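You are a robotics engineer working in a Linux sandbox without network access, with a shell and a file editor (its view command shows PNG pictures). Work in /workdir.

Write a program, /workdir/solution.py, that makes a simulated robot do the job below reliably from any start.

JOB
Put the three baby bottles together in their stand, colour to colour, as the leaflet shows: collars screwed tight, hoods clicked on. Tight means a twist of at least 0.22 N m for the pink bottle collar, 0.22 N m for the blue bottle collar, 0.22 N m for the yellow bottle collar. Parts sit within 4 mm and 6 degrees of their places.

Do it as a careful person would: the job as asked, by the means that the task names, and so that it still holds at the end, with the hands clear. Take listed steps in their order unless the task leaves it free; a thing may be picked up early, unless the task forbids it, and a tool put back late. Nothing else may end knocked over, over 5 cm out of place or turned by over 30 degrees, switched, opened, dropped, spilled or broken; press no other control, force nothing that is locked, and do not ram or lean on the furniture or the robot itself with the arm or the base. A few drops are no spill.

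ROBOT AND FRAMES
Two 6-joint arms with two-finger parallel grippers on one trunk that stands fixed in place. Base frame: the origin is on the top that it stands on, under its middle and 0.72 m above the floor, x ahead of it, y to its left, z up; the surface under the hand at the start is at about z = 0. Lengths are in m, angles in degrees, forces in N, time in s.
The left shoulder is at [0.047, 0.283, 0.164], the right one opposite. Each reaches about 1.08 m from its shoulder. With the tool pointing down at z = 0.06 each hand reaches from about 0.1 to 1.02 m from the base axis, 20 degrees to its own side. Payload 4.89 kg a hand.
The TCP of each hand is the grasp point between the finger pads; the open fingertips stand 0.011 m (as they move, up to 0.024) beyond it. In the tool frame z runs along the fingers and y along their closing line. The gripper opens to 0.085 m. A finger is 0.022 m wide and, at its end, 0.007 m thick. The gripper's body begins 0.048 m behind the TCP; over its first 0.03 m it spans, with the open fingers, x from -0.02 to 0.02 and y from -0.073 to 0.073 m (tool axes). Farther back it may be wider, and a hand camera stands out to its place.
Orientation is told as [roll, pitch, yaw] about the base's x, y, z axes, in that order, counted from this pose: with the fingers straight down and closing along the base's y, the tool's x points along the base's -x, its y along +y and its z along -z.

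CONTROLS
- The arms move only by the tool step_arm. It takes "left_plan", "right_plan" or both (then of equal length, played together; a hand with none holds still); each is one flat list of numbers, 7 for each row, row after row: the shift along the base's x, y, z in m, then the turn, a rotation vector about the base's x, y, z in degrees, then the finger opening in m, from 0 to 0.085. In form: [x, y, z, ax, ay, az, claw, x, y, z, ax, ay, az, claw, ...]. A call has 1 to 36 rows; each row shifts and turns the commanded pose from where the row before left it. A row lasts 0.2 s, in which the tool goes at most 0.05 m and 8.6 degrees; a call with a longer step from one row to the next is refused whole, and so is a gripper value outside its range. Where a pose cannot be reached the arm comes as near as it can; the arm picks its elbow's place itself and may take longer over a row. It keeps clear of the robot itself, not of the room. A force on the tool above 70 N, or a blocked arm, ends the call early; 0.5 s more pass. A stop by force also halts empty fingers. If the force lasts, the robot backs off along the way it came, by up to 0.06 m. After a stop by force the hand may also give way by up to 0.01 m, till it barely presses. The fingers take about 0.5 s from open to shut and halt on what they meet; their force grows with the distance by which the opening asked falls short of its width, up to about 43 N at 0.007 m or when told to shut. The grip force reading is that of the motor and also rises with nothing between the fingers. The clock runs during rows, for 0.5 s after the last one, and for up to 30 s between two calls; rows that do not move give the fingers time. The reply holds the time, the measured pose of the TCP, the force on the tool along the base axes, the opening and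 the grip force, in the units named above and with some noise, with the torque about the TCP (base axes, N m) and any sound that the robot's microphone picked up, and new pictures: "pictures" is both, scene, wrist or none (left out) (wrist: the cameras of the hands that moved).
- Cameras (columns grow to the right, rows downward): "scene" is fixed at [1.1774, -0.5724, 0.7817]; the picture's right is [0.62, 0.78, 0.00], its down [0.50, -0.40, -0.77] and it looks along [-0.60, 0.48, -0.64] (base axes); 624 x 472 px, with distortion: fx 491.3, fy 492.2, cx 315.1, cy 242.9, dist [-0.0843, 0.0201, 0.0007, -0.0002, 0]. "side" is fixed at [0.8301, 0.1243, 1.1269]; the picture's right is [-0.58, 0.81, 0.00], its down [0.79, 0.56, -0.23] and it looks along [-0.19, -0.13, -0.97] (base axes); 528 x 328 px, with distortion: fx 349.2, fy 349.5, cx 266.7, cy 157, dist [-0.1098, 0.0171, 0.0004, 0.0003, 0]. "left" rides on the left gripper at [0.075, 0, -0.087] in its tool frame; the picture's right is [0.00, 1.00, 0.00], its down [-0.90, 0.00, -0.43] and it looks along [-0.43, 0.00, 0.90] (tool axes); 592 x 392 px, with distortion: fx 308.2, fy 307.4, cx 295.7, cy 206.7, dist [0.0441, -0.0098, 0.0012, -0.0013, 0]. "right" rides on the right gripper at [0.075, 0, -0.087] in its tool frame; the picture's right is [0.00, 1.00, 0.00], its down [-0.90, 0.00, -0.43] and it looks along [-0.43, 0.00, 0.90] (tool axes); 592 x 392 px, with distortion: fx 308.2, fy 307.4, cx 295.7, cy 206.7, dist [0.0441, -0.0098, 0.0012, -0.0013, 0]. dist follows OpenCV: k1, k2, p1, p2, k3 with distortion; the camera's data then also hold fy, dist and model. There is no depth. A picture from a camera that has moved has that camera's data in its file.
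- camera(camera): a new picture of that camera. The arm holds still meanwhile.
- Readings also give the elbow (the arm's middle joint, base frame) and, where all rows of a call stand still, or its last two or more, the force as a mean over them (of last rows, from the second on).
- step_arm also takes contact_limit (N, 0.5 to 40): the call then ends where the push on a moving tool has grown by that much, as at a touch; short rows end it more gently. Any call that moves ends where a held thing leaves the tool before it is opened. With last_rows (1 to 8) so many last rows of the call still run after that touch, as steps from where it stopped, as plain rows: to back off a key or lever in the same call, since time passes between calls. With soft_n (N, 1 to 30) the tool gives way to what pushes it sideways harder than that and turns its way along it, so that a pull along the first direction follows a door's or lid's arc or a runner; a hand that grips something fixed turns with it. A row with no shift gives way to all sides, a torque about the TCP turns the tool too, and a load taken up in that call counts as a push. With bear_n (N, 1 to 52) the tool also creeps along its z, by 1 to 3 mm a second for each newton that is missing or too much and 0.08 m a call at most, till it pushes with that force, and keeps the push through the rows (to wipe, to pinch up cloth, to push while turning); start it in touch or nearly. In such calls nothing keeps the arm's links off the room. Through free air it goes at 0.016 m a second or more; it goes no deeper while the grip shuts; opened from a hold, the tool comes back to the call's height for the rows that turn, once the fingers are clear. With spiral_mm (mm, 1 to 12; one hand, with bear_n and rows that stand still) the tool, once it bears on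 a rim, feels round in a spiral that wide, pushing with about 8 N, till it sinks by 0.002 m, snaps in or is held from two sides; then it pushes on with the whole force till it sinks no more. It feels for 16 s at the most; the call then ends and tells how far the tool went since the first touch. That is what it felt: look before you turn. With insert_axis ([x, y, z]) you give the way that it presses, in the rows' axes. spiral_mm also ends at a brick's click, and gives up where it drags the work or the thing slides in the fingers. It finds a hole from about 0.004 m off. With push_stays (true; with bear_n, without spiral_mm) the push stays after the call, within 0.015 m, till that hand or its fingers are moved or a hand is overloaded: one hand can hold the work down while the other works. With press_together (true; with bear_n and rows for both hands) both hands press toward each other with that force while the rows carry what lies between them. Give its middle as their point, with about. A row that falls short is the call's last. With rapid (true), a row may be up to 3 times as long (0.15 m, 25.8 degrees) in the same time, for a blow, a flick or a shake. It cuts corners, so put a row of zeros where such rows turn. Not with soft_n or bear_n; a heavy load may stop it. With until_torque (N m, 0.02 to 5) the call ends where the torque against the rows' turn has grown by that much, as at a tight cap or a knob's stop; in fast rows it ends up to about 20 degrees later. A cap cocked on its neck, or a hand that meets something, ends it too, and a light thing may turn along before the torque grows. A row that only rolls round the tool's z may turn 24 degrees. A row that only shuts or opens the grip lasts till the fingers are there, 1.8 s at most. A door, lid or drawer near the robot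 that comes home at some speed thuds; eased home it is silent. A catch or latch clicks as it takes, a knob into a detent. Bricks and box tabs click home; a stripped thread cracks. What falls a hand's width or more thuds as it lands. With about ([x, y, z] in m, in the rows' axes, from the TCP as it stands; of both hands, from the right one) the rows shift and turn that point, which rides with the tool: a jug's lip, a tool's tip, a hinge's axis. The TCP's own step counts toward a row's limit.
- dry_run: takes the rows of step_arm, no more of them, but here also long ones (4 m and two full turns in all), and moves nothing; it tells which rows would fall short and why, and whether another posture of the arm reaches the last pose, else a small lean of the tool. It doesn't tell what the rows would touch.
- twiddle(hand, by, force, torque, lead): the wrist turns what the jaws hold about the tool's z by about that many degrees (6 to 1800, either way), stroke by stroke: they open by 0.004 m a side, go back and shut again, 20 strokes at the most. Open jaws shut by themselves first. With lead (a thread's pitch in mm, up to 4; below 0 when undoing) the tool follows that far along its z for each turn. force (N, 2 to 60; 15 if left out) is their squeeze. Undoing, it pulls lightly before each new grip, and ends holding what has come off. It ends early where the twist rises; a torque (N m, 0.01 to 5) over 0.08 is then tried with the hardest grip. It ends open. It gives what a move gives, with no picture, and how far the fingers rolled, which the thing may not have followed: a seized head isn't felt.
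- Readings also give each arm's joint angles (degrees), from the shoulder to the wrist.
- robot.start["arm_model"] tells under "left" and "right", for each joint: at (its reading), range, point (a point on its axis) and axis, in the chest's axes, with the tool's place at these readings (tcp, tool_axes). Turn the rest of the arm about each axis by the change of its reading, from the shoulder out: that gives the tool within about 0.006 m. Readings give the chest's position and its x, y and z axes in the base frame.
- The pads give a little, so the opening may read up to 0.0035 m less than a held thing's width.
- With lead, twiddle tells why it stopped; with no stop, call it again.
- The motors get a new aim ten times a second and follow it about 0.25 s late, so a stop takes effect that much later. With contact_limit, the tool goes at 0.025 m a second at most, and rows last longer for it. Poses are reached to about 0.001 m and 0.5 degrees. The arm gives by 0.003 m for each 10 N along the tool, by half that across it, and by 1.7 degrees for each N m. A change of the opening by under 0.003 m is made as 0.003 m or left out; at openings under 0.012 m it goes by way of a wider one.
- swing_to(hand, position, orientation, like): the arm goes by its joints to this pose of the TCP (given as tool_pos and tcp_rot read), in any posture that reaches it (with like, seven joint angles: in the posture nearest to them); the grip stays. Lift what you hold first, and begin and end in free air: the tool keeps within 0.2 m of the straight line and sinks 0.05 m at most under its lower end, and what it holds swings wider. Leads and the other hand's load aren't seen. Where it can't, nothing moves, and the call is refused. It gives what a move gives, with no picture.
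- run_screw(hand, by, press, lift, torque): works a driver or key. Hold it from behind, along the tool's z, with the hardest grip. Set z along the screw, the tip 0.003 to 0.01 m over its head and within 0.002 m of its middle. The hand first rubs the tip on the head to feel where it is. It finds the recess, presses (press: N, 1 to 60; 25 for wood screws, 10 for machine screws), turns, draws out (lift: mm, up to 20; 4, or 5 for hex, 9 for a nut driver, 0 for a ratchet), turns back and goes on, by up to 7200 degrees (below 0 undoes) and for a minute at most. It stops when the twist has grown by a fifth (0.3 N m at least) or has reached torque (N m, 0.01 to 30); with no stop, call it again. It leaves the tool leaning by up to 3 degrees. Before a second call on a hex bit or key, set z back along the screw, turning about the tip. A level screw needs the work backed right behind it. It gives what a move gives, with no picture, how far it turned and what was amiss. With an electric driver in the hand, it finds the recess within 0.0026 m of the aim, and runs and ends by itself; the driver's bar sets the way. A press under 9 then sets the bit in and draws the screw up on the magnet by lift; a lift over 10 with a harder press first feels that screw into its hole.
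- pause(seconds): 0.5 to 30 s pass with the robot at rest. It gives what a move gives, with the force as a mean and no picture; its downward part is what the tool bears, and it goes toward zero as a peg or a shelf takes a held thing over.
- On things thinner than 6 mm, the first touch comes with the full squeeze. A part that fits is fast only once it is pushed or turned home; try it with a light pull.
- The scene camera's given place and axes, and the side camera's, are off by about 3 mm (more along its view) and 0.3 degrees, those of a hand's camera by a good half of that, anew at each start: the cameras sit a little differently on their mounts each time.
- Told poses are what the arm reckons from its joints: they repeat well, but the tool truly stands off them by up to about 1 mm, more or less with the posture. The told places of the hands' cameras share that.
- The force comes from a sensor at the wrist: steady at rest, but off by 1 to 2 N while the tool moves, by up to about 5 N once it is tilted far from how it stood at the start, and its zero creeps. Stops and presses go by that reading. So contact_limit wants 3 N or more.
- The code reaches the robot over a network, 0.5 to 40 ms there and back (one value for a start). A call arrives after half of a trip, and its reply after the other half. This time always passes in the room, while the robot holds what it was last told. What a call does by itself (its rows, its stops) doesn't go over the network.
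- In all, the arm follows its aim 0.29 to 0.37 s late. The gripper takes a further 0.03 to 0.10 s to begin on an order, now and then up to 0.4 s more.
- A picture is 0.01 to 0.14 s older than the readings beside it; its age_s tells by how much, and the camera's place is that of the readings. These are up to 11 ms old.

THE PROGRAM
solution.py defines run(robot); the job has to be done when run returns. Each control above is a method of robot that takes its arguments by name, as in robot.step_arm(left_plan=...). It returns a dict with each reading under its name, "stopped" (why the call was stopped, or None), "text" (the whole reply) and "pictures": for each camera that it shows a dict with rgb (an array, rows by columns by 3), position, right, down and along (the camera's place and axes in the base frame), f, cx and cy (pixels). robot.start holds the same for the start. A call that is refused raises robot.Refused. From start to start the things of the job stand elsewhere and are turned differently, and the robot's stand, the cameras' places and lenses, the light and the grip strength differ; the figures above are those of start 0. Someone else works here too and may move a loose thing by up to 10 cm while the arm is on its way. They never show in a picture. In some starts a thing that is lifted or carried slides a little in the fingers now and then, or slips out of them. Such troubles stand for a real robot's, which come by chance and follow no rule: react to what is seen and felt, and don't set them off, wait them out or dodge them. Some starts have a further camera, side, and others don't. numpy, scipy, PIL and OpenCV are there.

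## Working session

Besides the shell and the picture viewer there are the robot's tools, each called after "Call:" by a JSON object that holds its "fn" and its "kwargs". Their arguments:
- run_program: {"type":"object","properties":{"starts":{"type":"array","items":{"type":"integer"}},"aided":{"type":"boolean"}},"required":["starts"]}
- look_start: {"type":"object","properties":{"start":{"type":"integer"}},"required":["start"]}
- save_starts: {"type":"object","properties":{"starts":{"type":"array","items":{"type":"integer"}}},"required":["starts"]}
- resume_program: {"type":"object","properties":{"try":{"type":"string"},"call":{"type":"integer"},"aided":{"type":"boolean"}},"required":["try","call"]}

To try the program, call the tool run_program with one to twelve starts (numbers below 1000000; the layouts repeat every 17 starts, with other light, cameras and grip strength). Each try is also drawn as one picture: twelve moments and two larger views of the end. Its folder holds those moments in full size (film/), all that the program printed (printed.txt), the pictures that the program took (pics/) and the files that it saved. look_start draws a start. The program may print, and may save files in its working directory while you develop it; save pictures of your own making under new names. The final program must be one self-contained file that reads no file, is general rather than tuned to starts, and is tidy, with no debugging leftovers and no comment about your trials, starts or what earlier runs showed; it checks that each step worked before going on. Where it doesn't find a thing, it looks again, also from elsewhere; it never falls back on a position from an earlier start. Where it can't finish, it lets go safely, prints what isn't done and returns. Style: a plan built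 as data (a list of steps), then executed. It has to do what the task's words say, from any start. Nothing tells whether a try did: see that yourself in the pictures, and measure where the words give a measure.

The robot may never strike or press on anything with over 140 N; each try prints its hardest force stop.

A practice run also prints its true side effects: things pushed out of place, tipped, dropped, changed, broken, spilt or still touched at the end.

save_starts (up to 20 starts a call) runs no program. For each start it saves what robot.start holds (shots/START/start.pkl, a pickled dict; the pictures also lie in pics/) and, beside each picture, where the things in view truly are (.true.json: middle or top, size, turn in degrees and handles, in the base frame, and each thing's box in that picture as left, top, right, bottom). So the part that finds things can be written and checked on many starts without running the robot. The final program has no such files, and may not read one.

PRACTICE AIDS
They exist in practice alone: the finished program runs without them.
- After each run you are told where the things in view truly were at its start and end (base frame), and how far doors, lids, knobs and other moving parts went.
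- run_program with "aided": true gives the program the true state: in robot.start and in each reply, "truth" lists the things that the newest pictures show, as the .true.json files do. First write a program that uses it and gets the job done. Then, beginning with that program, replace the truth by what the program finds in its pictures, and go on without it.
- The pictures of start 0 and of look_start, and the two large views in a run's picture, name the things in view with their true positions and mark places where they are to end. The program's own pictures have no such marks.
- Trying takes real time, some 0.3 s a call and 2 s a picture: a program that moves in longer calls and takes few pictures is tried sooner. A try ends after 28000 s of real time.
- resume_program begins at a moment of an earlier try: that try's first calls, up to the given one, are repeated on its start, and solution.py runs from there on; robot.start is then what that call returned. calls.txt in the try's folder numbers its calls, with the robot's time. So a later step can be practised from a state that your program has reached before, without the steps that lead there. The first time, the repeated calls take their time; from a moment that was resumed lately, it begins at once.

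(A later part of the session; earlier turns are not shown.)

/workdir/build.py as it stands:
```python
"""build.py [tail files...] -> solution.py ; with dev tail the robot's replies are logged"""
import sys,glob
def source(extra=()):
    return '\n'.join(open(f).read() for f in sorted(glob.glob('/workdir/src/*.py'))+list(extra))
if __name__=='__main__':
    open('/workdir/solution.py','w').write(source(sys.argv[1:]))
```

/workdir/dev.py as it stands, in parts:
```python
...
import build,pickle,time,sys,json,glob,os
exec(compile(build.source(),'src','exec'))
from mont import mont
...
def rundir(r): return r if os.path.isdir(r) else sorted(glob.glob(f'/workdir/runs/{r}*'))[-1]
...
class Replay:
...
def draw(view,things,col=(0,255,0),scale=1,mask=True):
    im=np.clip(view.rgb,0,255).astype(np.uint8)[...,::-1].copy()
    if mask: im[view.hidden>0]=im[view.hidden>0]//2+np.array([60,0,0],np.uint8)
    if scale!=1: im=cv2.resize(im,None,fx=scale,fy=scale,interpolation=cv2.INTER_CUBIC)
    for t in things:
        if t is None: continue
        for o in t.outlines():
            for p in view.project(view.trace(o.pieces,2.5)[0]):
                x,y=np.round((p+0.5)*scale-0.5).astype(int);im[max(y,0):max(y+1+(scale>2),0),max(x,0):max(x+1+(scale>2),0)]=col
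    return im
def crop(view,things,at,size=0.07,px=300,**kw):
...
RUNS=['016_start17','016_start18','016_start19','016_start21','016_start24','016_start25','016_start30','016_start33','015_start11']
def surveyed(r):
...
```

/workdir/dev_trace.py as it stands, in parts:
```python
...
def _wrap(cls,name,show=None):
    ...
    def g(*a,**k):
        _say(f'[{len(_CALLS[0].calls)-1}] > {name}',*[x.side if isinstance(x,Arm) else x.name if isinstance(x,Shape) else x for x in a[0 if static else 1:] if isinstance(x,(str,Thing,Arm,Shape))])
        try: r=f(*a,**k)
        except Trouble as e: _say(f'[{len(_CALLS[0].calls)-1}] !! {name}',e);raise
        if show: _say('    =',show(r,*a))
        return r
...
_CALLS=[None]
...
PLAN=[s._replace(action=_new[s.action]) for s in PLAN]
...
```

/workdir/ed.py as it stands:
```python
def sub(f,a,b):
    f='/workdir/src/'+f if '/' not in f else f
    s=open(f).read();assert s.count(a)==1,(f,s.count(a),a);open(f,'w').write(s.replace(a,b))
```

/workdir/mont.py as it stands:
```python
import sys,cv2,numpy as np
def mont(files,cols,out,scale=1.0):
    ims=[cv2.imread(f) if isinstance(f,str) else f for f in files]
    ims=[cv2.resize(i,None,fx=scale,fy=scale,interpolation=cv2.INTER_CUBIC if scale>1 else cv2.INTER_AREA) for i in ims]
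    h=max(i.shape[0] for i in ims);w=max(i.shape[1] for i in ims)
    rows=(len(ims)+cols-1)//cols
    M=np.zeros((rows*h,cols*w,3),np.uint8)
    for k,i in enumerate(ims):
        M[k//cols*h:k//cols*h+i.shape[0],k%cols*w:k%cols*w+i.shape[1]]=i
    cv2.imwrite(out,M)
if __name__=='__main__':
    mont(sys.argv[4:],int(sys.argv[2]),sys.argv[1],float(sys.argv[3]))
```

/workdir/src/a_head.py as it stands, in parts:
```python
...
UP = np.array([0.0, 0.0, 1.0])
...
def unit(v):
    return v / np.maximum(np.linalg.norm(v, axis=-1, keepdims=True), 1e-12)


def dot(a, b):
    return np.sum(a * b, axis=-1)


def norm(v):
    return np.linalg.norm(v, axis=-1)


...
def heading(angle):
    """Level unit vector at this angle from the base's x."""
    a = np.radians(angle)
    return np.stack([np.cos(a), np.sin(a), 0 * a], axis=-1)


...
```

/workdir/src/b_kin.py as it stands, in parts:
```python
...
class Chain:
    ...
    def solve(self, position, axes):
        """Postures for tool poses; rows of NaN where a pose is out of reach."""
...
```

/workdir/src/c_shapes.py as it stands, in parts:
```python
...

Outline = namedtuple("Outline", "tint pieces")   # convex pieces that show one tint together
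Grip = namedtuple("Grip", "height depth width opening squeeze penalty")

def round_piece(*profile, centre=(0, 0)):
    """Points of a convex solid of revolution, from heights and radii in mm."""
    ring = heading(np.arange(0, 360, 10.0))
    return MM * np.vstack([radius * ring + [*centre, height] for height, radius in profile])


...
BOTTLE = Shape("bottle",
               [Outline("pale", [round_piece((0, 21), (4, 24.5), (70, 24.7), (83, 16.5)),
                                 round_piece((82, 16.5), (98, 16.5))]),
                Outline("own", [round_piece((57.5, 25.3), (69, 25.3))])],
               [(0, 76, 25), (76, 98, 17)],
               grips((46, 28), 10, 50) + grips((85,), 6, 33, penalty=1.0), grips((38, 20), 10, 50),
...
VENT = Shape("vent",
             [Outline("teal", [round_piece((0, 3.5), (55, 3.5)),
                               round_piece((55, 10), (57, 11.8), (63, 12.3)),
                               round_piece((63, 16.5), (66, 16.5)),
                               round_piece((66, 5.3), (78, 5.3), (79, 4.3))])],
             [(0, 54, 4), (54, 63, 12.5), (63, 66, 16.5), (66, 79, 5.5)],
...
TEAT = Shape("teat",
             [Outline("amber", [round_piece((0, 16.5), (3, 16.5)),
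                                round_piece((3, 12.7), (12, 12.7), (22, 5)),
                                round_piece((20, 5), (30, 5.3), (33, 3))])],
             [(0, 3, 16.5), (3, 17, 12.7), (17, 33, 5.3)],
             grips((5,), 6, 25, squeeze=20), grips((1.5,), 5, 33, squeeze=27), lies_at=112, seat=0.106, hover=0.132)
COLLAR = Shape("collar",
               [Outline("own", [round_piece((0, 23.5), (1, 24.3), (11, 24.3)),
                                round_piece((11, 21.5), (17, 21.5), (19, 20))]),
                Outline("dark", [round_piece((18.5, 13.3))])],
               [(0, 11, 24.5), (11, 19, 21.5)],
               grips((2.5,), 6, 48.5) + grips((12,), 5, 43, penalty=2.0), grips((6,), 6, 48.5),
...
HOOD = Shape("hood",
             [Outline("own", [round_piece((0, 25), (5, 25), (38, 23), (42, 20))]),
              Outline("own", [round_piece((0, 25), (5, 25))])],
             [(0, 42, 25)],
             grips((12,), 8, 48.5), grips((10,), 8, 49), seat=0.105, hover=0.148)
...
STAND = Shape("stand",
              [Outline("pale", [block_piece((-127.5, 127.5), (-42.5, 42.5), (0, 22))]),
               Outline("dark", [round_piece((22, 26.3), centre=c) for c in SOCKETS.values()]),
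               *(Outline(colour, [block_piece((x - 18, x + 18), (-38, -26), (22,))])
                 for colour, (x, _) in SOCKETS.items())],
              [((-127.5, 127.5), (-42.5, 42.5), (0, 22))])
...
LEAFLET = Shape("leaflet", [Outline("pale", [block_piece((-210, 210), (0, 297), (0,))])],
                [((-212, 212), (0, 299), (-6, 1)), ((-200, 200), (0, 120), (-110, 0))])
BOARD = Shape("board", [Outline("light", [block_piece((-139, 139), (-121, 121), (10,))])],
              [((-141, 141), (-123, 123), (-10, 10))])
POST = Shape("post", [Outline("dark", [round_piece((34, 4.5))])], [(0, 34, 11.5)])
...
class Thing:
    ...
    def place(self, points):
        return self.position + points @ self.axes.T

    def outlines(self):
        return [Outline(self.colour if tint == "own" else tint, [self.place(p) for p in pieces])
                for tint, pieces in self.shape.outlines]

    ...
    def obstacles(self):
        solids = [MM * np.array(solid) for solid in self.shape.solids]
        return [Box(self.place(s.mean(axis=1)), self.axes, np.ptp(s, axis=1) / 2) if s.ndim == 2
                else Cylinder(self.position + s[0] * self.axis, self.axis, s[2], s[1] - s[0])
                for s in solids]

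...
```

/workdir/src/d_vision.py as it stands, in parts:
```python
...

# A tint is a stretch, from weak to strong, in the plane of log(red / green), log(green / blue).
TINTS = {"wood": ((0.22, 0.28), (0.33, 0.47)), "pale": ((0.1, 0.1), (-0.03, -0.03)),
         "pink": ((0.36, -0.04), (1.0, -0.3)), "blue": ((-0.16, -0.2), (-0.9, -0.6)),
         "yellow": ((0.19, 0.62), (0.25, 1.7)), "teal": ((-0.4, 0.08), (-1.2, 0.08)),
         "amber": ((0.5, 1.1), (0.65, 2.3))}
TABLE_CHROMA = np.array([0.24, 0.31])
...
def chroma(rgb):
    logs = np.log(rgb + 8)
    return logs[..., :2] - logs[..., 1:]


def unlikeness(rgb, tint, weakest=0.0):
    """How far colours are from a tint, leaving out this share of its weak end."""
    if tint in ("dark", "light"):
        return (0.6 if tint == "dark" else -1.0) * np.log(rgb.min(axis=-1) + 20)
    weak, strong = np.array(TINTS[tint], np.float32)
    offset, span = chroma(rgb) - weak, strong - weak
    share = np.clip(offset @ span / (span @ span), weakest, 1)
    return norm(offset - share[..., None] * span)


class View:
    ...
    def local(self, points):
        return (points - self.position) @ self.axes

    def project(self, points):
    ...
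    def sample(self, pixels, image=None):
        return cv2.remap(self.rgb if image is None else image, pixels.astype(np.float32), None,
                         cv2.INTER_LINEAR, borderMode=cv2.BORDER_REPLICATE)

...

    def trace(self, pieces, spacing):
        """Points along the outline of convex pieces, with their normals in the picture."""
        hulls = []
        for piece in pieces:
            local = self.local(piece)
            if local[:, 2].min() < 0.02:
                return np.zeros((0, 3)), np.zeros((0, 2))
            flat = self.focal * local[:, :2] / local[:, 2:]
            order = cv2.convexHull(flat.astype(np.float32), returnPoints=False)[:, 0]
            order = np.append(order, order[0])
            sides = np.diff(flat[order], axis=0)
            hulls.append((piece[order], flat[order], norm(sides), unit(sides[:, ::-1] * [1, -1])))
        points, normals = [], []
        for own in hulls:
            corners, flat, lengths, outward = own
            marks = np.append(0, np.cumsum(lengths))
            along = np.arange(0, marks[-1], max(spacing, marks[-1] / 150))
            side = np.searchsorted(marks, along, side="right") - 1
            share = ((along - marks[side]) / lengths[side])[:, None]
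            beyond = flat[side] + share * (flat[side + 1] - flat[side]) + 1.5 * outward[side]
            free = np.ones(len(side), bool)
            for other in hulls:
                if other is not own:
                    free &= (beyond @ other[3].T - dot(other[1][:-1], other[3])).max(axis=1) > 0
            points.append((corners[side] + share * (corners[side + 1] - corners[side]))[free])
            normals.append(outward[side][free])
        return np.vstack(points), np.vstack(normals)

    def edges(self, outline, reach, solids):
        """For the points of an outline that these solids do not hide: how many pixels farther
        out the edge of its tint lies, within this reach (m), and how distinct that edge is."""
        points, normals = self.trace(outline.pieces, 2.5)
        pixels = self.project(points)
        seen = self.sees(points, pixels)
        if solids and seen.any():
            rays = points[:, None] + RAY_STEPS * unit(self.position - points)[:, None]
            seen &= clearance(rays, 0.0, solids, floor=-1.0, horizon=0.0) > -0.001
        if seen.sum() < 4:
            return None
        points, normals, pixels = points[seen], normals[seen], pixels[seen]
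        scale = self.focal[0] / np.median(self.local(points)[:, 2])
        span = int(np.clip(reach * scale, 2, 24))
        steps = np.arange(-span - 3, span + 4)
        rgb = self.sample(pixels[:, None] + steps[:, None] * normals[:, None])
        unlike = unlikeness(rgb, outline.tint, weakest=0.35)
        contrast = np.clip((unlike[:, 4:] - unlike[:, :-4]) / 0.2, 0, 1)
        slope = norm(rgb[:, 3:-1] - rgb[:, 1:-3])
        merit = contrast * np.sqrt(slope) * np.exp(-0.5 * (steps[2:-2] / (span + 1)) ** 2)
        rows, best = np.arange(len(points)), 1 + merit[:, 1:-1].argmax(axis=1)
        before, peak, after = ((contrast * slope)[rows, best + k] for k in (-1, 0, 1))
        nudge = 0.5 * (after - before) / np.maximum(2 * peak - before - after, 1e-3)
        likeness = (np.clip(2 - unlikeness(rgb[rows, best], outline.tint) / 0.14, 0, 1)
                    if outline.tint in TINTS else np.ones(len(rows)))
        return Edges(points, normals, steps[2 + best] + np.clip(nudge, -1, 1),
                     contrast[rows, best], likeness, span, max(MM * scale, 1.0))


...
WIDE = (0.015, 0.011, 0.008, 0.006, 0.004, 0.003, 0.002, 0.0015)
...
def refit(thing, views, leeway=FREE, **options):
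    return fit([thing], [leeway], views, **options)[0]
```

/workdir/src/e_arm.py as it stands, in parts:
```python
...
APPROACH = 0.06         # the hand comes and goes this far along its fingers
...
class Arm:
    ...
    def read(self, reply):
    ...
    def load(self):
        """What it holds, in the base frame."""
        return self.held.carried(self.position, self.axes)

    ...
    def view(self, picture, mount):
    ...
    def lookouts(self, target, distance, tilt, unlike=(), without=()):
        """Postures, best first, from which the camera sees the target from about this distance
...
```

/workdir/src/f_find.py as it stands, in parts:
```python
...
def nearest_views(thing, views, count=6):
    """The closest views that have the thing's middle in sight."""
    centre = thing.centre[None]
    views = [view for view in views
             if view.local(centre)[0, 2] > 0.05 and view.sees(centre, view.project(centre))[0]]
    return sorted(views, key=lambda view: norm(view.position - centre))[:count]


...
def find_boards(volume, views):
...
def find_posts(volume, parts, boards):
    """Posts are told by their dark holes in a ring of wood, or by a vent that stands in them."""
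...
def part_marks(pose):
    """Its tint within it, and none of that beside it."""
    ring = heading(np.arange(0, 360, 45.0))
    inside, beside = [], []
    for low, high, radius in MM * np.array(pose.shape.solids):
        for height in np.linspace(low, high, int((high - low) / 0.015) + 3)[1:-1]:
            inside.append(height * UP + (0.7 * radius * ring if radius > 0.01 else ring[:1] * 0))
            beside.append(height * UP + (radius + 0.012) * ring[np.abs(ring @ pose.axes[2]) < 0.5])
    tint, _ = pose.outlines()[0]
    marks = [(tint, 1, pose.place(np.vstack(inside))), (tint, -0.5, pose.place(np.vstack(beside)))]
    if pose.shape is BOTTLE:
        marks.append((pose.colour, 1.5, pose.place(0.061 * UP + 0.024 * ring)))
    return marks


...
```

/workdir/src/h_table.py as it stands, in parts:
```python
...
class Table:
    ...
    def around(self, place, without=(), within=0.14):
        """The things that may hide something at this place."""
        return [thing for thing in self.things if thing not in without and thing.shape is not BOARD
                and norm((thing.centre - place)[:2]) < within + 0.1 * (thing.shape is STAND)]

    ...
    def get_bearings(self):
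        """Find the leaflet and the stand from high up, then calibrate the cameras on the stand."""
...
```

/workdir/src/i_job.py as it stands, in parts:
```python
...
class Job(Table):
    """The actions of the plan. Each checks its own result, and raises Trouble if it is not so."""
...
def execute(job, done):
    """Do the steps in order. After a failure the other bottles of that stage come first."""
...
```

```bash
cd /workdir && grep -n "survey" -A1 runs/020_start2/trace.txt | grep -o "pink bottle [^;]*"; sed -n '90,200p' runs/020_start2/trace.txt | cut -c1-260; ls runs/020_start2; head -c 1500 runs/020_start2/calls.txt
```

```text
pink bottle [447.2, -221.9, 11.4] t1.0 s0.48
pink bottle [491.2, -263.3, 14.1] t1.3 s0.38
pink bottle [492.3, -262.3, 11.4] t1.1 s0.60
pink bottle [492.1, -263.0, 11.7] t1.0 s0.50
pink bottle [490.7, -262.6, 11.7] t1.0 s0.45
pink bottle [491.9, -262.2, 11.0] t1.1 s0.57
[230] !! inspect the part is not where it was
[230] !! put the part is not where it was
[230] > let_go
[233] > check_stack pink bottle
      fit check_stack 3 stand [470.6, 27.4, -0.2] t0.2 s0.79 d[0.1, -0.1, -0.2]
      fit check_stack 3 pink bottle [546.3, -14.9, -14.1] t2.9 s0.12 d[-0.5, -10.0, -19.1]
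    = []
[239] > put vent blue
[239] > inspect vent right
    = vent [534.0, -428.7, 1.4] t0.9 s0.81
[243] > grasp vent
      fit approach 1 vent [534.6, -433.6, 0.2] t4.3 s0.83 d[0.3, -2.1, -1.3]
      fit approach 3 vent [534.3, -428.6, 1.5] t0.8 s0.83 d[0.1, 0.1, 0.1]
      fit approach 3 vent [535.1, -428.3, 1.7] t0.0 s0.83 d[0.3, 0.1, 0.1]
    = ('right', 0.0109, 'slant', 0, 'h', np.float64(0.06720000000000001), 'cost', np.float64(2.5), 'vent [535.1, -428.3, 1.7] t0.0 s0.83')
[250] > align right blue
      fit align 2 vent [468.0, 19.2, 133.7] t0.8 s0.82 d[0.4, -0.1, -0.9] | blue bottle [467.7, 19.2, 3.5] t0.1 s0.34 d[-0.6, -0.8, -1.5]
      fit align 2 vent [467.8, 19.9, 115.3] t0.3 s0.84 d[0.2, 0.1, 0.3] | blue bottle [468.0, 19.5, 3.9] t0.1 s0.36 d[0.3, 0.3, -1.1]
[257] > lower right vent
    = (np.True_, np.float64(1.3))
      fit put 2 vent [468.6, 18.4, 39.5] t2.0 s0.85 d[0.5, 0.3, 0.4]
[263] > put vent yellow
[263] > inspect vent right
    = vent [647.9, -357.7, 1.0] t0.9 s0.82
[267] > grasp vent
      fit approach 1 vent [648.2, -356.9, 1.7] t0.7 s0.87 d[0.1, 0.7, 0.8]
      fit approach 3 vent [648.0, -357.4, 1.2] t0.8 s0.86 d[0.0, 0.3, 0.2]
      fit approach 3 vent [648.9, -357.4, 1.4] t0.0 s0.86 d[0.4, 0.1, 0.2]
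    = ('right', 0.0109, 'slant', 0, 'h', np.float64(0.06720000000000001), 'cost', np.float64(2.6), 'vent [648.9, -357.4, 1.4] t0.0 s0.86')
[274] > align right yellow
      fit align 2 vent [390.8, 48.8, 133.1] t1.0 s0.79 d[0.4, -0.3, -1.0] | yellow bottle [388.5, 50.8, 5.3] t0.1 s0.26 d[-1.0, 0.8, 0.1]
[277] !! align the yellow bottle is not there
[277] !! put the yellow bottle is not there
[277] > let_go
[279] > set_down right
[280] !! set_down there is no place to put the vent down
[280] !! let_go there is no place to put the vent down
[280] > put vent yellow
[281] > align right yellow
      fit align 2 vent [390.4, 49.5, 134.5] t0.9 s0.78 d[0.3, -0.5, -0.5] | yellow bottle [388.4, 50.7, 5.3] t0.1 s0.25 d[-1.1, 0.7, 0.1]
[284] !! align the yellow bottle is not there
[284] !! put the yellow bottle is not there
[284] > let_go
[286] > set_down right
[287] !! set_down there is no place to put the vent down
[287] !! let_go there is no place to put the vent down
[287] > put vent yellow
[288] > align right yellow
      fit align 2 vent [390.8, 48.7, 134.5] t0.9 s0.79 d[0.3, -0.5, -0.7] | yellow bottle [388.4, 50.7, 5.1] t0.1 s0.26 d[-1.1, 0.8, -0.1]
[291] !! align the yellow bottle is not there
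[291] !! put the yellow bottle is not there
[291] > let_go
[293] > set_down right
[294] !! set_down there is no place to put the vent down
[294] !! let_go there is no place to put the vent down
[294] > put vent yellow
[295] > align right yellow
      fit align 2 vent [390.4, 49.7, 134.4] t0.8 s0.76 d[0.2, -0.8, -0.4] | yellow bottle [388.5, 50.7, 5.4] t0.1 s0.25 d[-1.0, 0.7, 0.2]
[298] !! align the yellow bottle is not there
[298] !! put the yellow bottle is not there
[298] > let_go
[300] > set_down right
[301] !! set_down there is no place to put the vent down
[301] !! let_go there is no place to put the vent down
[301] > put vent yellow
[302] > align right yellow
      fit align 2 vent [390.5, 48.5, 134.3] t0.8 s0.80 d[0.3, -0.6, -0.8] | yellow bottle [388.4, 50.8, 5.5] t0.1 s0.25 d[-1.1, 0.9, 0.3]
[305] !! align the yellow bottle is not there
[305] !! put the yellow bottle is not there
[305] > let_go
[307] > set_down right
[308] !! set_down there is no place to put the vent down
[308] !! let_go there is no place to put the vent down
[308] > put vent yellow
[309] > align right yellow
      fit align 2 vent [390.5, 48.6, 134.3] t0.8 s0.78 d[0.3, -0.6, -0.8] | yellow bottle [388.4, 50.8, 5.4] t0.1 s0.26 d[-1.1, 0.8, 0.2]
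[312] !! align the yellow bottle is not there
[312] !! put the yellow bottle is not there
[312] > let_go
[314] > set_down right
[315] !! set_down there is no place to put the vent down
[315] !! let_go there is no place to put the vent down
[315] > put teat blue
[316] > align right blue
      fit align 2 vent [468.8, 20.2, 151.6] t0.8 s0.77 d[0.4, 0.2, -0.4] | vent [467.6, 21.2, 40.6] t0.0 s0.77 d[-0.9, 1.4, 1.6]
      fit align 2 vent [467.3, 22.0, 118.8] t1.1 s0.71 d[-0.1, -0.2, -0.6] | vent [468.8, 20.8, 39.9] t0.0 s0.75 d[1.2, -0.3, 0.9]
      fit align 2 vent [468.0, 21.5, 118.8] t1.3 s0.73 d[-0.3, -0.0, 0.2] | vent [469.6, 20.4, 39.8] t0.0 s0.76 d[0.8, -0.5, 0.8]
      fit align 2 vent [469.4, 20.0, 118.7] t0.8 s0.75 d[-0.5, -0.4, 0.1] | vent [469.9, 20.1, 39.5] t0.0 s0.76 d[0.3, -0.3, 0.5]
      fit align 2 vent [469.5, 19.8, 118.4] t0.7 s0.74 d[-0.5, -0.4, 0.1] | vent [469.9, 19.9, 39.1] t0.0 s0.80 d[0.0, -0.1, 0.1]
[334] !! align the vent does not come to rest over its place
[334] !! put the vent does not come to rest over its place
[334] > let_go
[336] > set_down right
[337] !! set_down there is no place to put the vent down
[337] !! let_go there is no place to put the vent down
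[337] > put teat blue
[338] !! put the right arm did not arrive: None
[338] > let_go
[340] > set_down right
[340] !! set_down there is no place to put the vent down
[340] !! let_go there is no place to put the vent down
[340] > put teat blue
[341] > align right blue
      fit align 2 vent [471.7, 20.7, 155.4] t2.1 s0.80 d[0.2, 0.9, 3.3] | vent [470.9, 22.0, 40.7] t0.0 s0.78 d[1.0, 2.1, 1.7]
      fit align 2 vent [471.1, 22.3, 119.0] t0.5 s0.71 d[0.0, 0.1, -0.4] | vent [471.4, 21.9, 40.0] t0.0 s0.78 d[0.5, -0.1, 1.0]
      fit align 2 vent [471.6, 22.8, 118.8] t0.6 s0.73 d[-0.0, 0.1, 0.1] | vent [471.9, 22.2, 39.9] t0.0 s0.79 d[0.4, 0.3, 0.9]
      fit align 2 vent [472.1, 22.5, 118.7] t0.1 s0.69 d[-0.1, -0.3, -0.1] | vent [472.2, 21.8, 39.9] t0.0 s0.81 d[0.3, -0.4, 0.9]
      fit align 2 vent [472.3, 22.6, 118.6] t0.3 s0.71 d[-0.1, -0.0, -0.0] | vent [472.5, 21.8, 39.7] t0.0 s0.80 d[0.3, -0.0, 0.7]
[359] !! align the vent does not come to rest over its place
[359] !! put the vent does not come to rest over its place
[359] > let_go
calls.txt
film
film.png
log.pkl
pics
printed.txt
solution.py
trace.txt
1 2.3 s step_arm
2 4.3 s step_arm
3 4.4 s camera
4 4.5 s camera
5 4.5 s camera
6 8.1 s step_arm
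7 11.6 s step_arm
8 11.6 s camera
9 12.9 s step_arm
10 12.9 s camera
11 17.0 s step_arm
12 17.1 s camera
13 19.8 s step_arm
14 19.8 s camera
15 23.5 s step_arm
16 26.6 s step_arm
17 26.6 s camera
18 27.9 s step_arm
19 28.0 s camera
20 32.1 s step_arm
21 32.1 s camera
22 34.4 s step_arm
23 34.5 s camera
24 36.7 s step_arm
25 36.7 s camera
26 39.0 s step_arm
27 39.1 s camera
28 41.2 s step_arm
29 41.2 s camera
30 44.4 s step_arm
31 44.4 s camera
32 47.1 s step_arm
33 50.6 s step_arm
34 50.6 s camera
35 52.6 s step_arm
36 52.6 s camera
37 56.3 s step_arm
38 56.4 s camera
39 69.9 s step_arm
40 72.4 s step_arm
41 72.4 s camera
42 75.7 s step_arm
43 75.8 s camera
44 78.2 s step_arm
45 79.2 s step_arm
46 83.5 s step_arm
47 86.9 s step_arm
48 87.0 s camera
49 90.7 s step_arm
50 90.7 s camera
51 94.4 s step_arm
52 94.5 s camera
53 99.4 s step_arm
54 99.5 s camera
55 102.8 s step_arm
56 102.8 s camera
57 107.8 s step_arm
58 107.8 s camera
59 109.0 s step_arm
60 111.8 s step_arm
61 113.7 s step_arm
62 115.5 s step_arm
63 121.1 s step_arm
64 121.2 s camera
65 122.8 s step_arm
66 122.8 s camera
67 123.7 s step_arm
68 126.0 s step_arm
69 128.3 s step_arm
70 132.5 s step_arm
71 133.7 s step_arm
72 135.4 s step_arm
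73 135.4 s camera
74 138.7 s step_arm
75 138.7 s camera
76 141.8 s step_arm
77 141.8 s camera
78 145.4 s step_arm
79 145.4 s camera
80 146.5 s step_arm
81 149.4 s step_arm
82 151.2 s st
```

```bash
cd /workdir && cat > dev_state.py <<'EOF'

import pickle as _pk, io as _io
class _P(_pk.Pickler):
    def persistent_id(s,o):
        g=globals()
        if isinstance(o,Shape): return ('shape',o.name)
        if isinstance(o,type) and g.get(o.__name__) is o and o.__module__==__name__: return ('cls',o.__name__)
        if o is s.robot: return ('robot',)
        if isinstance(o,np.ndarray) and o.size>100000: return ('none',)
class _U(_pk.Unpickler):
    def persistent_load(s,p):
        g=globals()
        if p[0]=='shape': return next(v for v in g.values() if isinstance(v,Shape) and v.name==p[1])
        return g[p[1]] if p[0]=='cls' else s.robot if p[0]=='robot' else None
def _dump(job):
    f=_io.BytesIO();p=_P(f);p.robot=job.robot;p.dump(job);return f.getvalue()
def _undump(b,robot):
    u=_U(_io.BytesIO(b));u.robot=robot;return u.load()
EOF
python3 - <<'EOF'
import re
s=open('/workdir/dev_trace.py').read()
s=s.replace("""        try: r=f(*a,**k)
""","""        if name in ('put','screw','tighten','press') and _DEPTH[0]==0: open(f'state{len(_CALLS[0].calls)-1:04d}.pkl','wb').write(_dump(a[0]))
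        _DEPTH[0]+=1
        try: r=f(*a,**k)
""").replace("""raise
        if show""","""raise
        finally: _DEPTH[0]-=1
        if show""").replace("_T=[]","_T=[];_DEPTH=[0]")
open('/workdir/dev_trace.py','w').write(s)
s=open('/workdir/dev.py').read()
s=s.replace("exec(compile(build.source(),'src','exec'))","exec(compile(build.source(['/workdir/dev_state.py']),'src','exec'))")
s+='''
def restore(r,call,stop=10**9):
    """the job as it was at the start of the step that began at this call, on a replaying robot"""
    rb=Replay(r,stop);rb.i=call
    return _undump(open(f'{rundir(r)}/state{call:04d}.pkl','rb').read(),rb)
def frames_at(f,*a):
    """run till the replay ends; returns {function name: locals}"""
    try: f(*a);print('returned')
    except (End,Trouble) as e:
        print('ended:',repr(e));tb=e.__traceback__;out={}
        while tb: out[tb.tb_frame.f_code.co_name]=tb.tb_frame.f_locals;tb=tb.tb_next
        return out
def th(t): return f'{t} {np.round(t.position*1e3,1).tolist()} t{t.tilt:.1f} s{t.support:.2f}'
def sheet(ims,name,cols=4):
    ims=list(ims);h=max(i.shape[0] for i in ims);w=max(i.shape[1] for i in ims);rows=-(-len(ims)//cols)
    out=np.zeros((rows*h,min(cols,len(ims))*w,3),np.uint8)
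    for k,i in enumerate(ims): out[k//cols*h:k//cols*h+i.shape[0],k%cols*w:k%cols*w+i.shape[1]]=i
    cv2.imwrite('/workdir/v/'+name+'.png',out)
'''
open('/workdir/dev.py','w').write(s)
EOF
cat > t22.py <<'EOF'
from dev import *
rb=Replay('020',stop=281);job=Job(rb)
import types
for n in ('put',):
    f=getattr(Job,n)
    def g(s,*a,f=f):
        open(f'{rundir("020")}/state{rb.i:04d}.pkl','wb').write(_dump(s));return f(s,*a)
    g.__name__=n
    PLAN[:]=[s._replace(action=g) if s.action is f else s for s in PLAN]
from dev import _dump
def go():
    job.get_bearings();execute(job,set())
frames_at(go)
EOF
time python3 t22.py; ls runs/020_start2/*.pkl
```

```text
put bottle (pink): the part is not where it was
put bottle (blue): the blue bottle does not sit right
ended: End("diverged at 74: step_arm['left_plan'] vs step_arm['right_plan']")
runs/020_start2/log.pkl
runs/020_start2/state0038.pkl
runs/020_start2/state0052.pkl
real	0m21.997s
user	0m22.672s
sys	0m0.328s
```

```bash
cd /workdir && cat > t23.py <<'EOF'
from dev import *
job=restore('020',38)
fr=frames_at(job.put,BOTTLE,'pink')
L=fr['inspect'];views=L['views']
print([th(t) for t in job.things if t.shape is BOTTLE], L['part'])
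p=Thing(BOTTLE,'pink',np.array([.493,-.263,.010]),np.eye(3))
f=refit(p,views,reaches=WIDE,among=job.around(p.centre));print(th(f))
sheet([draw(v,[t for t in job.things if t.shape is not LEAFLET]) for v in views]+[crop(v,[f],f.centre,px=392) for v in views],'a',2)
EOF
time python3 t23.py
```

```text
ended: Trouble('the part is not where it was')
['blue bottle [427.6, -398.2, 12.4] t0.9 s0.50', 'yellow bottle [363.8, -237.3, 10.8] t1.2 s0.37'] pink bottle
pink bottle [453.3, -271.0, 21.5] t27.5 s0.07
real	0m2.500s
user	0m2.600s
sys	0m0.083s
```

View /workdir/v/a.png

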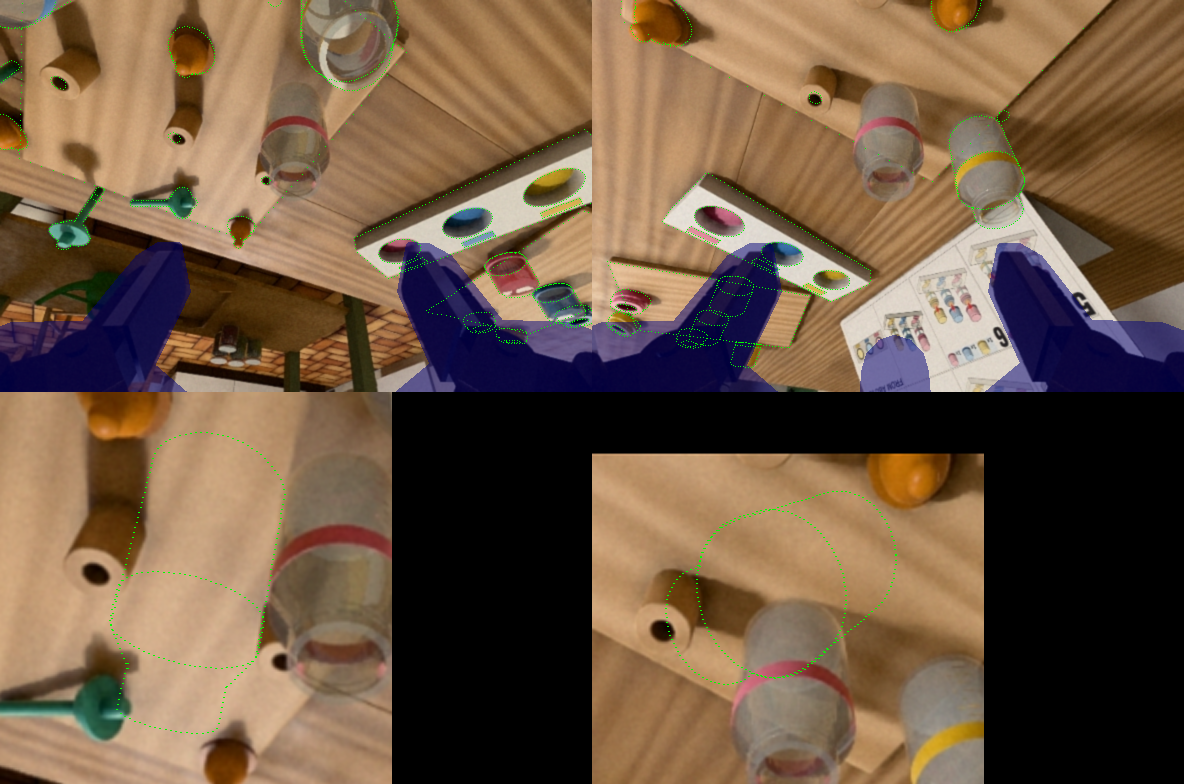

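```bash
cd /workdir && cat > t23.py <<'EOF'
from dev import *
job=restore('020',38)
p=[t for t in job.things if t.shape is BOTTLE and t.colour=='pink'][0];p0=replace(p)
fr=frames_at(job.put,BOTTLE,'pink')
L=fr['inspect'];views=L['views']
print(th(p0),th(L['part']))
f=refit(p0,views,reaches=WIDE,among=job.around(p.centre));print(th(f))
f=refit(p0,views,reaches=WIDE);print(th(f))
for v in views:
    for o in f.outlines():
        e=v.edges(o,0.0015,[]);print(o.tint,len(e.points),e.strength.mean().round(2),e.likeness.mean().round(2),np.abs(e.offsets).mean().round(2),e.blur)
    print(v.sample(v.project(f.place(np.array([[[0,0,.02],[0,0,.04],[0,0,.075]]])))),chroma(v.sample(v.project(f.place(np.array([[[0,0,.02],[0,0,.04],[0,0,.075]]]))))))
sheet([crop(v,[f],f.centre,px=392) for v in views],'a',2)
EOF
time python3 t23.py
```

```text
ended: Trouble('the part is not where it was')
pink bottle [447.2, -221.9, 11.4] t1.0 s0.48 pink bottle [447.2, -221.9, 11.4] t1.0 s0.30
pink bottle [447.3, -223.0, 11.3] t0.9 s0.28
pink bottle [447.3, -223.0, 11.3] t0.9 s0.28
pale 128 0.26 0.63 1.88 1.34048445187009
pink 88 0.59 0.11 0.93 1.3867579523797635
[[[124.2421  39.3601  36.2672]
  [119.7142 102.2335  76.6711]
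  [130.3938 114.1654  91.3781]]] [[[1.0269 0.0675]
  [0.1472 0.2638]
  [0.1247 0.2064]]]
pale 127 0.78 0.73 0.82 1.3520318363126071
pink 88 0.76 0.44 0.73 1.3925882093071498
[[[152.6885  66.6752  73.8572]
  [149.2718 138.25   120.4491]
  [118.5288 107.5049  93.7759]]] [[[ 0.7663 -0.0918]
  [ 0.0727  0.1298]
  [ 0.0912  0.1265]]]
real	0m2.454s
user	0m2.561s
sys	0m0.087s
```

View /workdir/v/a.png

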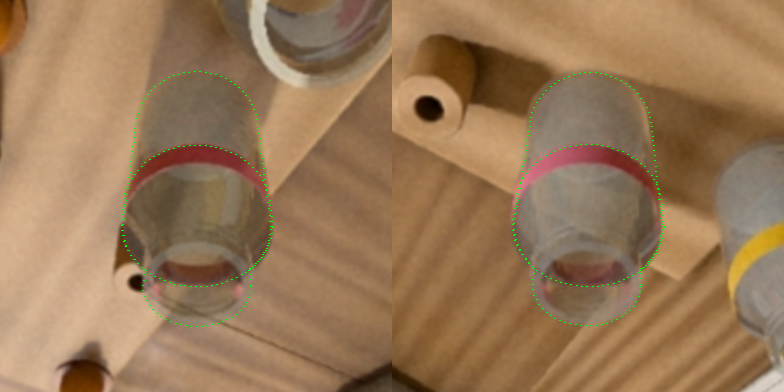

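```bash
cd /workdir && python3 - <<'EOF'
from ed import sub
sub('c_shapes.py','''Outline = namedtuple("Outline", "tint pieces")   # convex pieces that show one tint together''',
'''# Convex pieces that show one tint together; or the two rims of a band, of which the near side shows.
Outline = namedtuple("Outline", "tint pieces band", defaults=[False])''')
sub('c_shapes.py','''def round_piece(*profile, centre=(0, 0)):
    """Points of a convex solid of revolution, from heights and radii in mm."""
    ring = heading(np.arange(0, 360, 10.0))''','''def round_piece(*profile, centre=(0, 0), step=10.0):
    """Points of a convex solid of revolution, from heights and radii in mm."""
    ring = heading(np.arange(0, 360, step))''')
sub('c_shapes.py','''Outline("own", [round_piece((57.5, 25.3), (69, 25.3))])],''','''Outline("own", [round_piece((rim, 25.3), step=5) for rim in (57.5, 69)], True)],''')
sub('c_shapes.py','''        return [Outline(self.colour if tint == "own" else tint, [self.place(p) for p in pieces])
                for tint, pieces in self.shape.outlines]''','''        return [Outline(self.colour if tint == "own" else tint, [*map(self.place, pieces)], band)
                for tint, pieces, band in self.shape.outlines]''')
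sub('f_find.py','''    tint, _ = pose.outlines()[0]
''','''    tint = pose.outlines()[0].tint
''')
sub('d_vision.py','''    def edges(self, outline, reach, solids):''','''    def trace_band(self, rims):
        """The same for the near side of a band's two rims."""
        facing = dot(unit(rims - rims.mean(axis=1, keepdims=True)), unit(self.position - rims))
        flat = self.project(rims)
        normals = unit(np.roll(flat, 1, axis=1) - np.roll(flat, -1, axis=1))[..., ::-1] * [1, -1]
        widths = dot(normals, flat - flat[::-1])
        shows = (facing > 0.05) & (np.abs(widths) > 2) & (self.local(rims)[..., 2] > 0.02)
        return rims[shows], (normals * np.sign(widths)[..., None])[shows]

    def edges(self, outline, reach, solids):''')
sub('d_vision.py','''        points, normals = self.trace(outline.pieces, 2.5)
''','''        points, normals = (self.trace_band if outline.band else self.trace)(outline.pieces)
''')
sub('d_vision.py','''    def trace(self, pieces, spacing):''','''    def trace(self, pieces, spacing=2.5):''')
sub('d_vision.py','''        facing = dot(unit(rims - rims''','''        rims = np.array(rims)
        facing = dot(unit(rims - rims''')
s=open('dev.py').read().replace("view.trace(o.pieces,2.5)","(view.trace_band if o.band else view.trace)(o.pieces)");open('dev.py','w').write(s)
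EOF
python3 t23.py; cat t5.py
```

```text
ended: End("diverged at 44: step_arm['right_plan'] vs step_arm['left_plan']")
from dev import *
import dev
for r in [RUNS[int(i)] for i in sys.argv[1:]]:
    vs,things,L,Rr=surveyed(r);tr=truth(start_of(r))
    vol=Volume(vs,0.004,PART_LEVELS)
    boards=find_boards(vol,vs);posts=find_posts(vol,vs,boards)
    cands=[];_r=dev.refit
    def rf(*a,**k):
        x=_r(*a,**k);cands.append(x);return x
    dev.refit=rf;parts=find_parts(vol,vs,ALL,things,[]);dev.refit=_r
    out=[]
    for p in sorted(parts,key=lambda p:p.shape.name):
        t=match(p,tr);e=(p.centre-t['centre'])*1e3
        rivals=[c for c in cands if norm(c.centre-p.centre)<0.03 and (c.shape is not p.shape or c.colour!=p.colour or angle_between(c.axis,p.axis)>40)]
        rv=max(rivals,key=merit,default=None)
        if norm(e)>4 or abs(p.tilt-t['tilt'])>10 or merit(p)<0.42 or (rv and merit(rv)>merit(p)-0.1): out.append(f'{p} e={norm(e):.0f} t{p.tilt:.0f}/{t["tilt"]} {p.support:.2f} '+(f'<{rv} {rv.tilt:.0f} {merit(rv):.2f}>' if rv else ''))
    far=[c for c in cands if all(norm(c.centre-t['centre'])>0.04 for t in tr[:]) and overlap(c,things[1])<0.008]
    print(r,len(parts),len(posts),out,'ghost',[(str(c),c.centre.round(2).tolist(),round(float(merit(c)),2)) for c in sorted(far,key=merit)[-1:]])
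    pickle.dump([(p.shape.name,p.colour,p.position,p.axes) for p in parts+boards+posts+things],open(f'v/{r}.pkl','wb'))Traceback (most recent call last):
  File "/workdir/t23.py", line 5, in <module>
    L=fr['inspect'];views=L['views']
      ~~^^^^^^^^^^^
KeyError: 'inspect'
```

View /workdir/v/a.png

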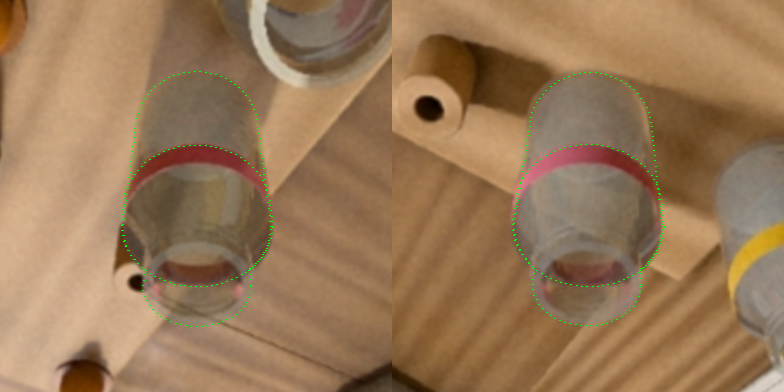

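```bash
cd /workdir && cat > t24.py <<'EOF'
from dev import *
SH={s.name:s for s in (BOTTLE,VENT,TEAT,COLLAR,HOOD,BOARD,POST,STAND,LEAFLET)}
pts={}
for r in RUNS:
    vs,things,L,Rr=surveyed(r)
    parts=[Thing(SH[n],c,p,a) for n,c,p,a in pickle.load(open(f'v/{r}.pkl','rb'))]
    for t in parts:
        if not t.shape.grips: continue
        for v in nearest_views(t,vs,4):
            for o in t.outlines():
                if o.tint not in TINTS: continue
                e=v.edges(o,0.0015,[s for u in parts if u is not t and u.shape is not BOARD for s in u.obstacles()])
                if e is None: continue
                ok=e.strength>0.7
                if ok.any():
                    px=v.project(e.points)+(e.offsets-2)[:,None]*e.normals
                    pts.setdefault((o.tint,t.shape.name),[]).append(chroma(v.sample(px[ok][None]))[0])
im=np.full((900,900,3),255,np.uint8)
def P(c): return (int(450+c[0]*250),int(700-c[1]*250))
cols={'pink':(180,80,255),'blue':(255,100,0),'yellow':(0,200,220),'teal':(130,160,0),'amber':(0,100,220),'pale':(150,150,150)}
for (tint,n),l in pts.items():
    a=np.vstack(l);print(tint,n,len(a),np.mean(np.clip(2-np.concatenate([norm(x-0) for x in [a]])*0,0,1)) and '',end='')
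    weak,strong=np.array(TINTS[tint]);sp=strong-weak;sh=np.clip((a-weak)@sp/(sp@sp),0,1);d=norm(a-weak-sh[:,None]*sp);print(np.percentile(d,[50,75,90]).round(2))
    for c in a[np.random.permutation(len(a))[:1500]]:
        x,y=P(c)
        if 0<=x<900 and 0<=y<900: im[y:y+2,x:x+2]=cols[tint]
for t,(a,b) in TINTS.items(): cv2.line(im,P(a),P(b),(0,0,0),2)
cv2.imwrite('v/a.png',im)
EOF
time python3 t24.py
```

```text
blue collar 2242 [0.02 0.05 0.09]
pink collar 2147 [0.09 0.13 0.18]
amber teat 4126 [0.06 0.1  0.3 ]
teal vent 5895 [0.06 0.11 0.24]
yellow collar 1890 [0.05 0.11 0.17]
pink hood 3541 [0.09 0.16 0.26]
blue hood 3278 [0.1  0.17 0.26]
yellow hood 2754 [0.04 0.07 0.11]
pale bottle 7159 [0.03 0.07 0.13]
blue bottle 1290 [0.03 0.04 0.07]
pink bottle 1601 [0.09 0.14 0.18]
yellow bottle 1528 [0.04 0.09 0.23]
real	0m22.363s
user	0m25.196s
sys	0m0.403s
```

View /workdir/v/a.png

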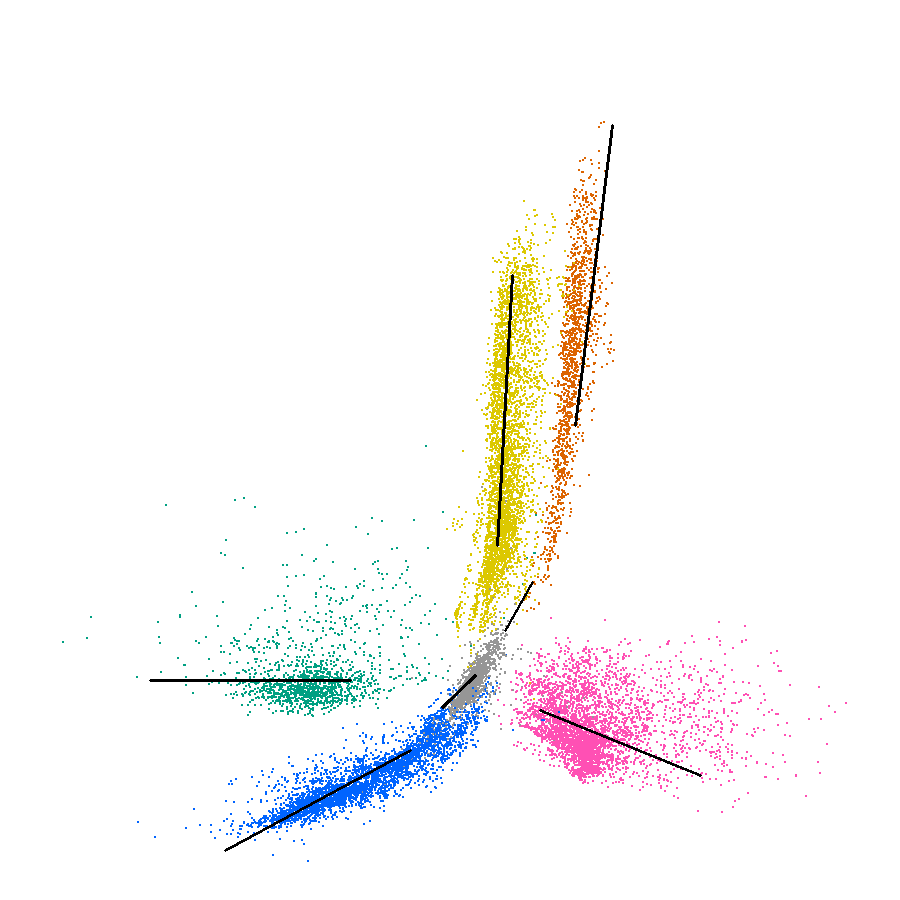

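```bash
cd /workdir && python3 - <<'EOF'
from ed import sub
sub('d_vision.py','''# A tint is a stretch, from weak to strong, in the plane of log(red / green), log(green / blue).
TINTS = {"wood": ((0.22, 0.28), (0.33, 0.47)), "pale": ((0.1, 0.1), (-0.03, -0.03)),
         "pink": ((0.36, -0.04), (1.0, -0.3)), "blue": ((-0.16, -0.2), (-0.9, -0.6)),
         "yellow": ((0.19, 0.62), (0.25, 1.7)), "teal": ((-0.4, 0.08), (-1.2, 0.08)),
         "amber": ((0.5, 1.1), (0.65, 2.3))}''','''# A tint is a stretch in the plane of log(red / green), log(green / blue): its weak end, its
# strong end, and its breadth.
TINTS = {"wood": ((0.22, 0.28), (0.33, 0.47), 0.0), "pale": ((0.1, 0.1), (-0.03, -0.03), 0.0),
         "pink": ((0.48, -0.1), (1.15, -0.1), 0.14), "blue": ((-0.16, -0.2), (-0.9, -0.6), 0.02),
         "yellow": ((0.19, 0.62), (0.28, 1.7), 0.0), "teal": ((-0.45, 0.16), (-1.2, 0.2), 0.14),
         "amber": ((0.45, 0.95), (0.58, 2.3), 0.0)}''')
sub('d_vision.py','''    weak, strong = np.array(TINTS[tint], np.float32)
''','''    weak, strong = np.array(TINTS[tint][:2], np.float32)
''')
sub('d_vision.py','''    return norm(offset - share[..., None] * span)
''','''    return np.maximum(norm(offset - share[..., None] * span) - TINTS[tint][2], 0)
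''')
s=open('t5.py').read().replace("boards=find_boards(vol,vs);posts=find_posts(vol,vs,boards)","boards=find_boards(vol,vs)").replace("dev.refit=_r\n","dev.refit=_r;posts=find_posts(vol,parts,boards)\n");open('t5.py','w').write(s)
EOF
(python3 t5.py 0 1 2 3 > v/o1.txt 2>&1 & python3 t5.py 4 5 6 7 8 > v/o2.txt 2>&1; wait); cat v/o1.txt v/o2.txt
```

```text
016_start17 15 3 [] ghost [('teat', [0.46, 0.68, 0.02], 0.33)]
016_start18 15 3 ['blue bottle e=5 t1/0 0.73 <blue bottle 152 0.43>', 'teat e=5 t13/0 0.66 <teat 127 0.57>', 'teat e=5 t28/21 0.56 <teat 112 0.38>'] ghost [('yellow collar', [0.36, -0.39, 0.03], 0.39)]
016_start19 15 3 [] ghost [('vent', [0.58, -0.26, 0.03], 0.3)]
016_start21 15 3 ['blue bottle e=5 t90/91 0.78 <blue collar 36 0.32>'] ghost [('teat', [0.42, 0.57, 0.03], 0.32)]
016_start24 15 3 ['teat e=3 t18/37 0.53 <teat 120 0.47>'] ghost [('teat', [0.71, 0.03, 0.01], 0.26)]
016_start25 15 3 [] ghost [('teat', [0.48, 0.68, 0.03], 0.28)]
016_start30 15 3 ['teat e=4 t13/25 0.38 <pink collar 21 0.14>', 'vent e=5 t3/0 0.81 '] ghost [('vent', [0.23, -0.09, 0.03], 0.31)]
016_start33 15 3 ['yellow collar e=6 t11/18 0.37 <yellow hood 19 0.34>', 'yellow hood e=2 t3/0 0.55 <yellow hood 178 0.50>'] ghost [('teat', [0.58, -0.62, 0.03], 0.4)]
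015_start11 15 3 ['blue hood e=1 t1/0 0.52 <blue hood 164 0.44>', 'vent e=1 t1/0 0.37 <vent 173 0.08>'] ghost [('vent', [0.3, -0.2, 0.03], 0.22)]
```

```bash
cd /workdir && cat > t23.py <<'EOF'
from dev import *
job=restore('020',52,stop=65)
fr=frames_at(job.put,BOTTLE,'blue')
print(fr.keys())
L=fr['align'];arm=L['arm'];o=arm.other;goal=L['goal']
position,axes=L['position'],L['axes']
print(arm.side,arm.posture,o.posture)
spot=goal.position+0.7*0.032*UP
arm.claims=[arm.chain.solve(position - back * axes[:, 2], axes) for back in (0, APPROACH)]
print(arm.claims)
for wo in ([job.stand],):
    p,c=o.lookouts(spot,0.24,60,without=wo);print(len(p),c[:5])
arm.held=None
p,c=o.lookouts(spot,0.24,60,without=wo);print(len(p),c[:5])
EOF
python3 t23.py
```

```text
ended: End('end of log')
dict_keys(['frames_at', 'put', 'align', 'go', 'move', 'shift', 'run', 'call'])
right [ 34.2537  20.0493 100.2602  -0.2669  89.7575 -75.9452] [ 24.9888 -29.934   95.0512  -0.      90.1     -0.0112]
[array([ 34.3571,  24.1558, 103.1828,  -0.    ,  90.    , -75.8424]), array([ 34.3571,  19.6403,  99.3931,  -0.    ,  90.    , -75.8424])]
0 []
24 [153.5067 154.8302 156.802  163.5262 178.0827]
```

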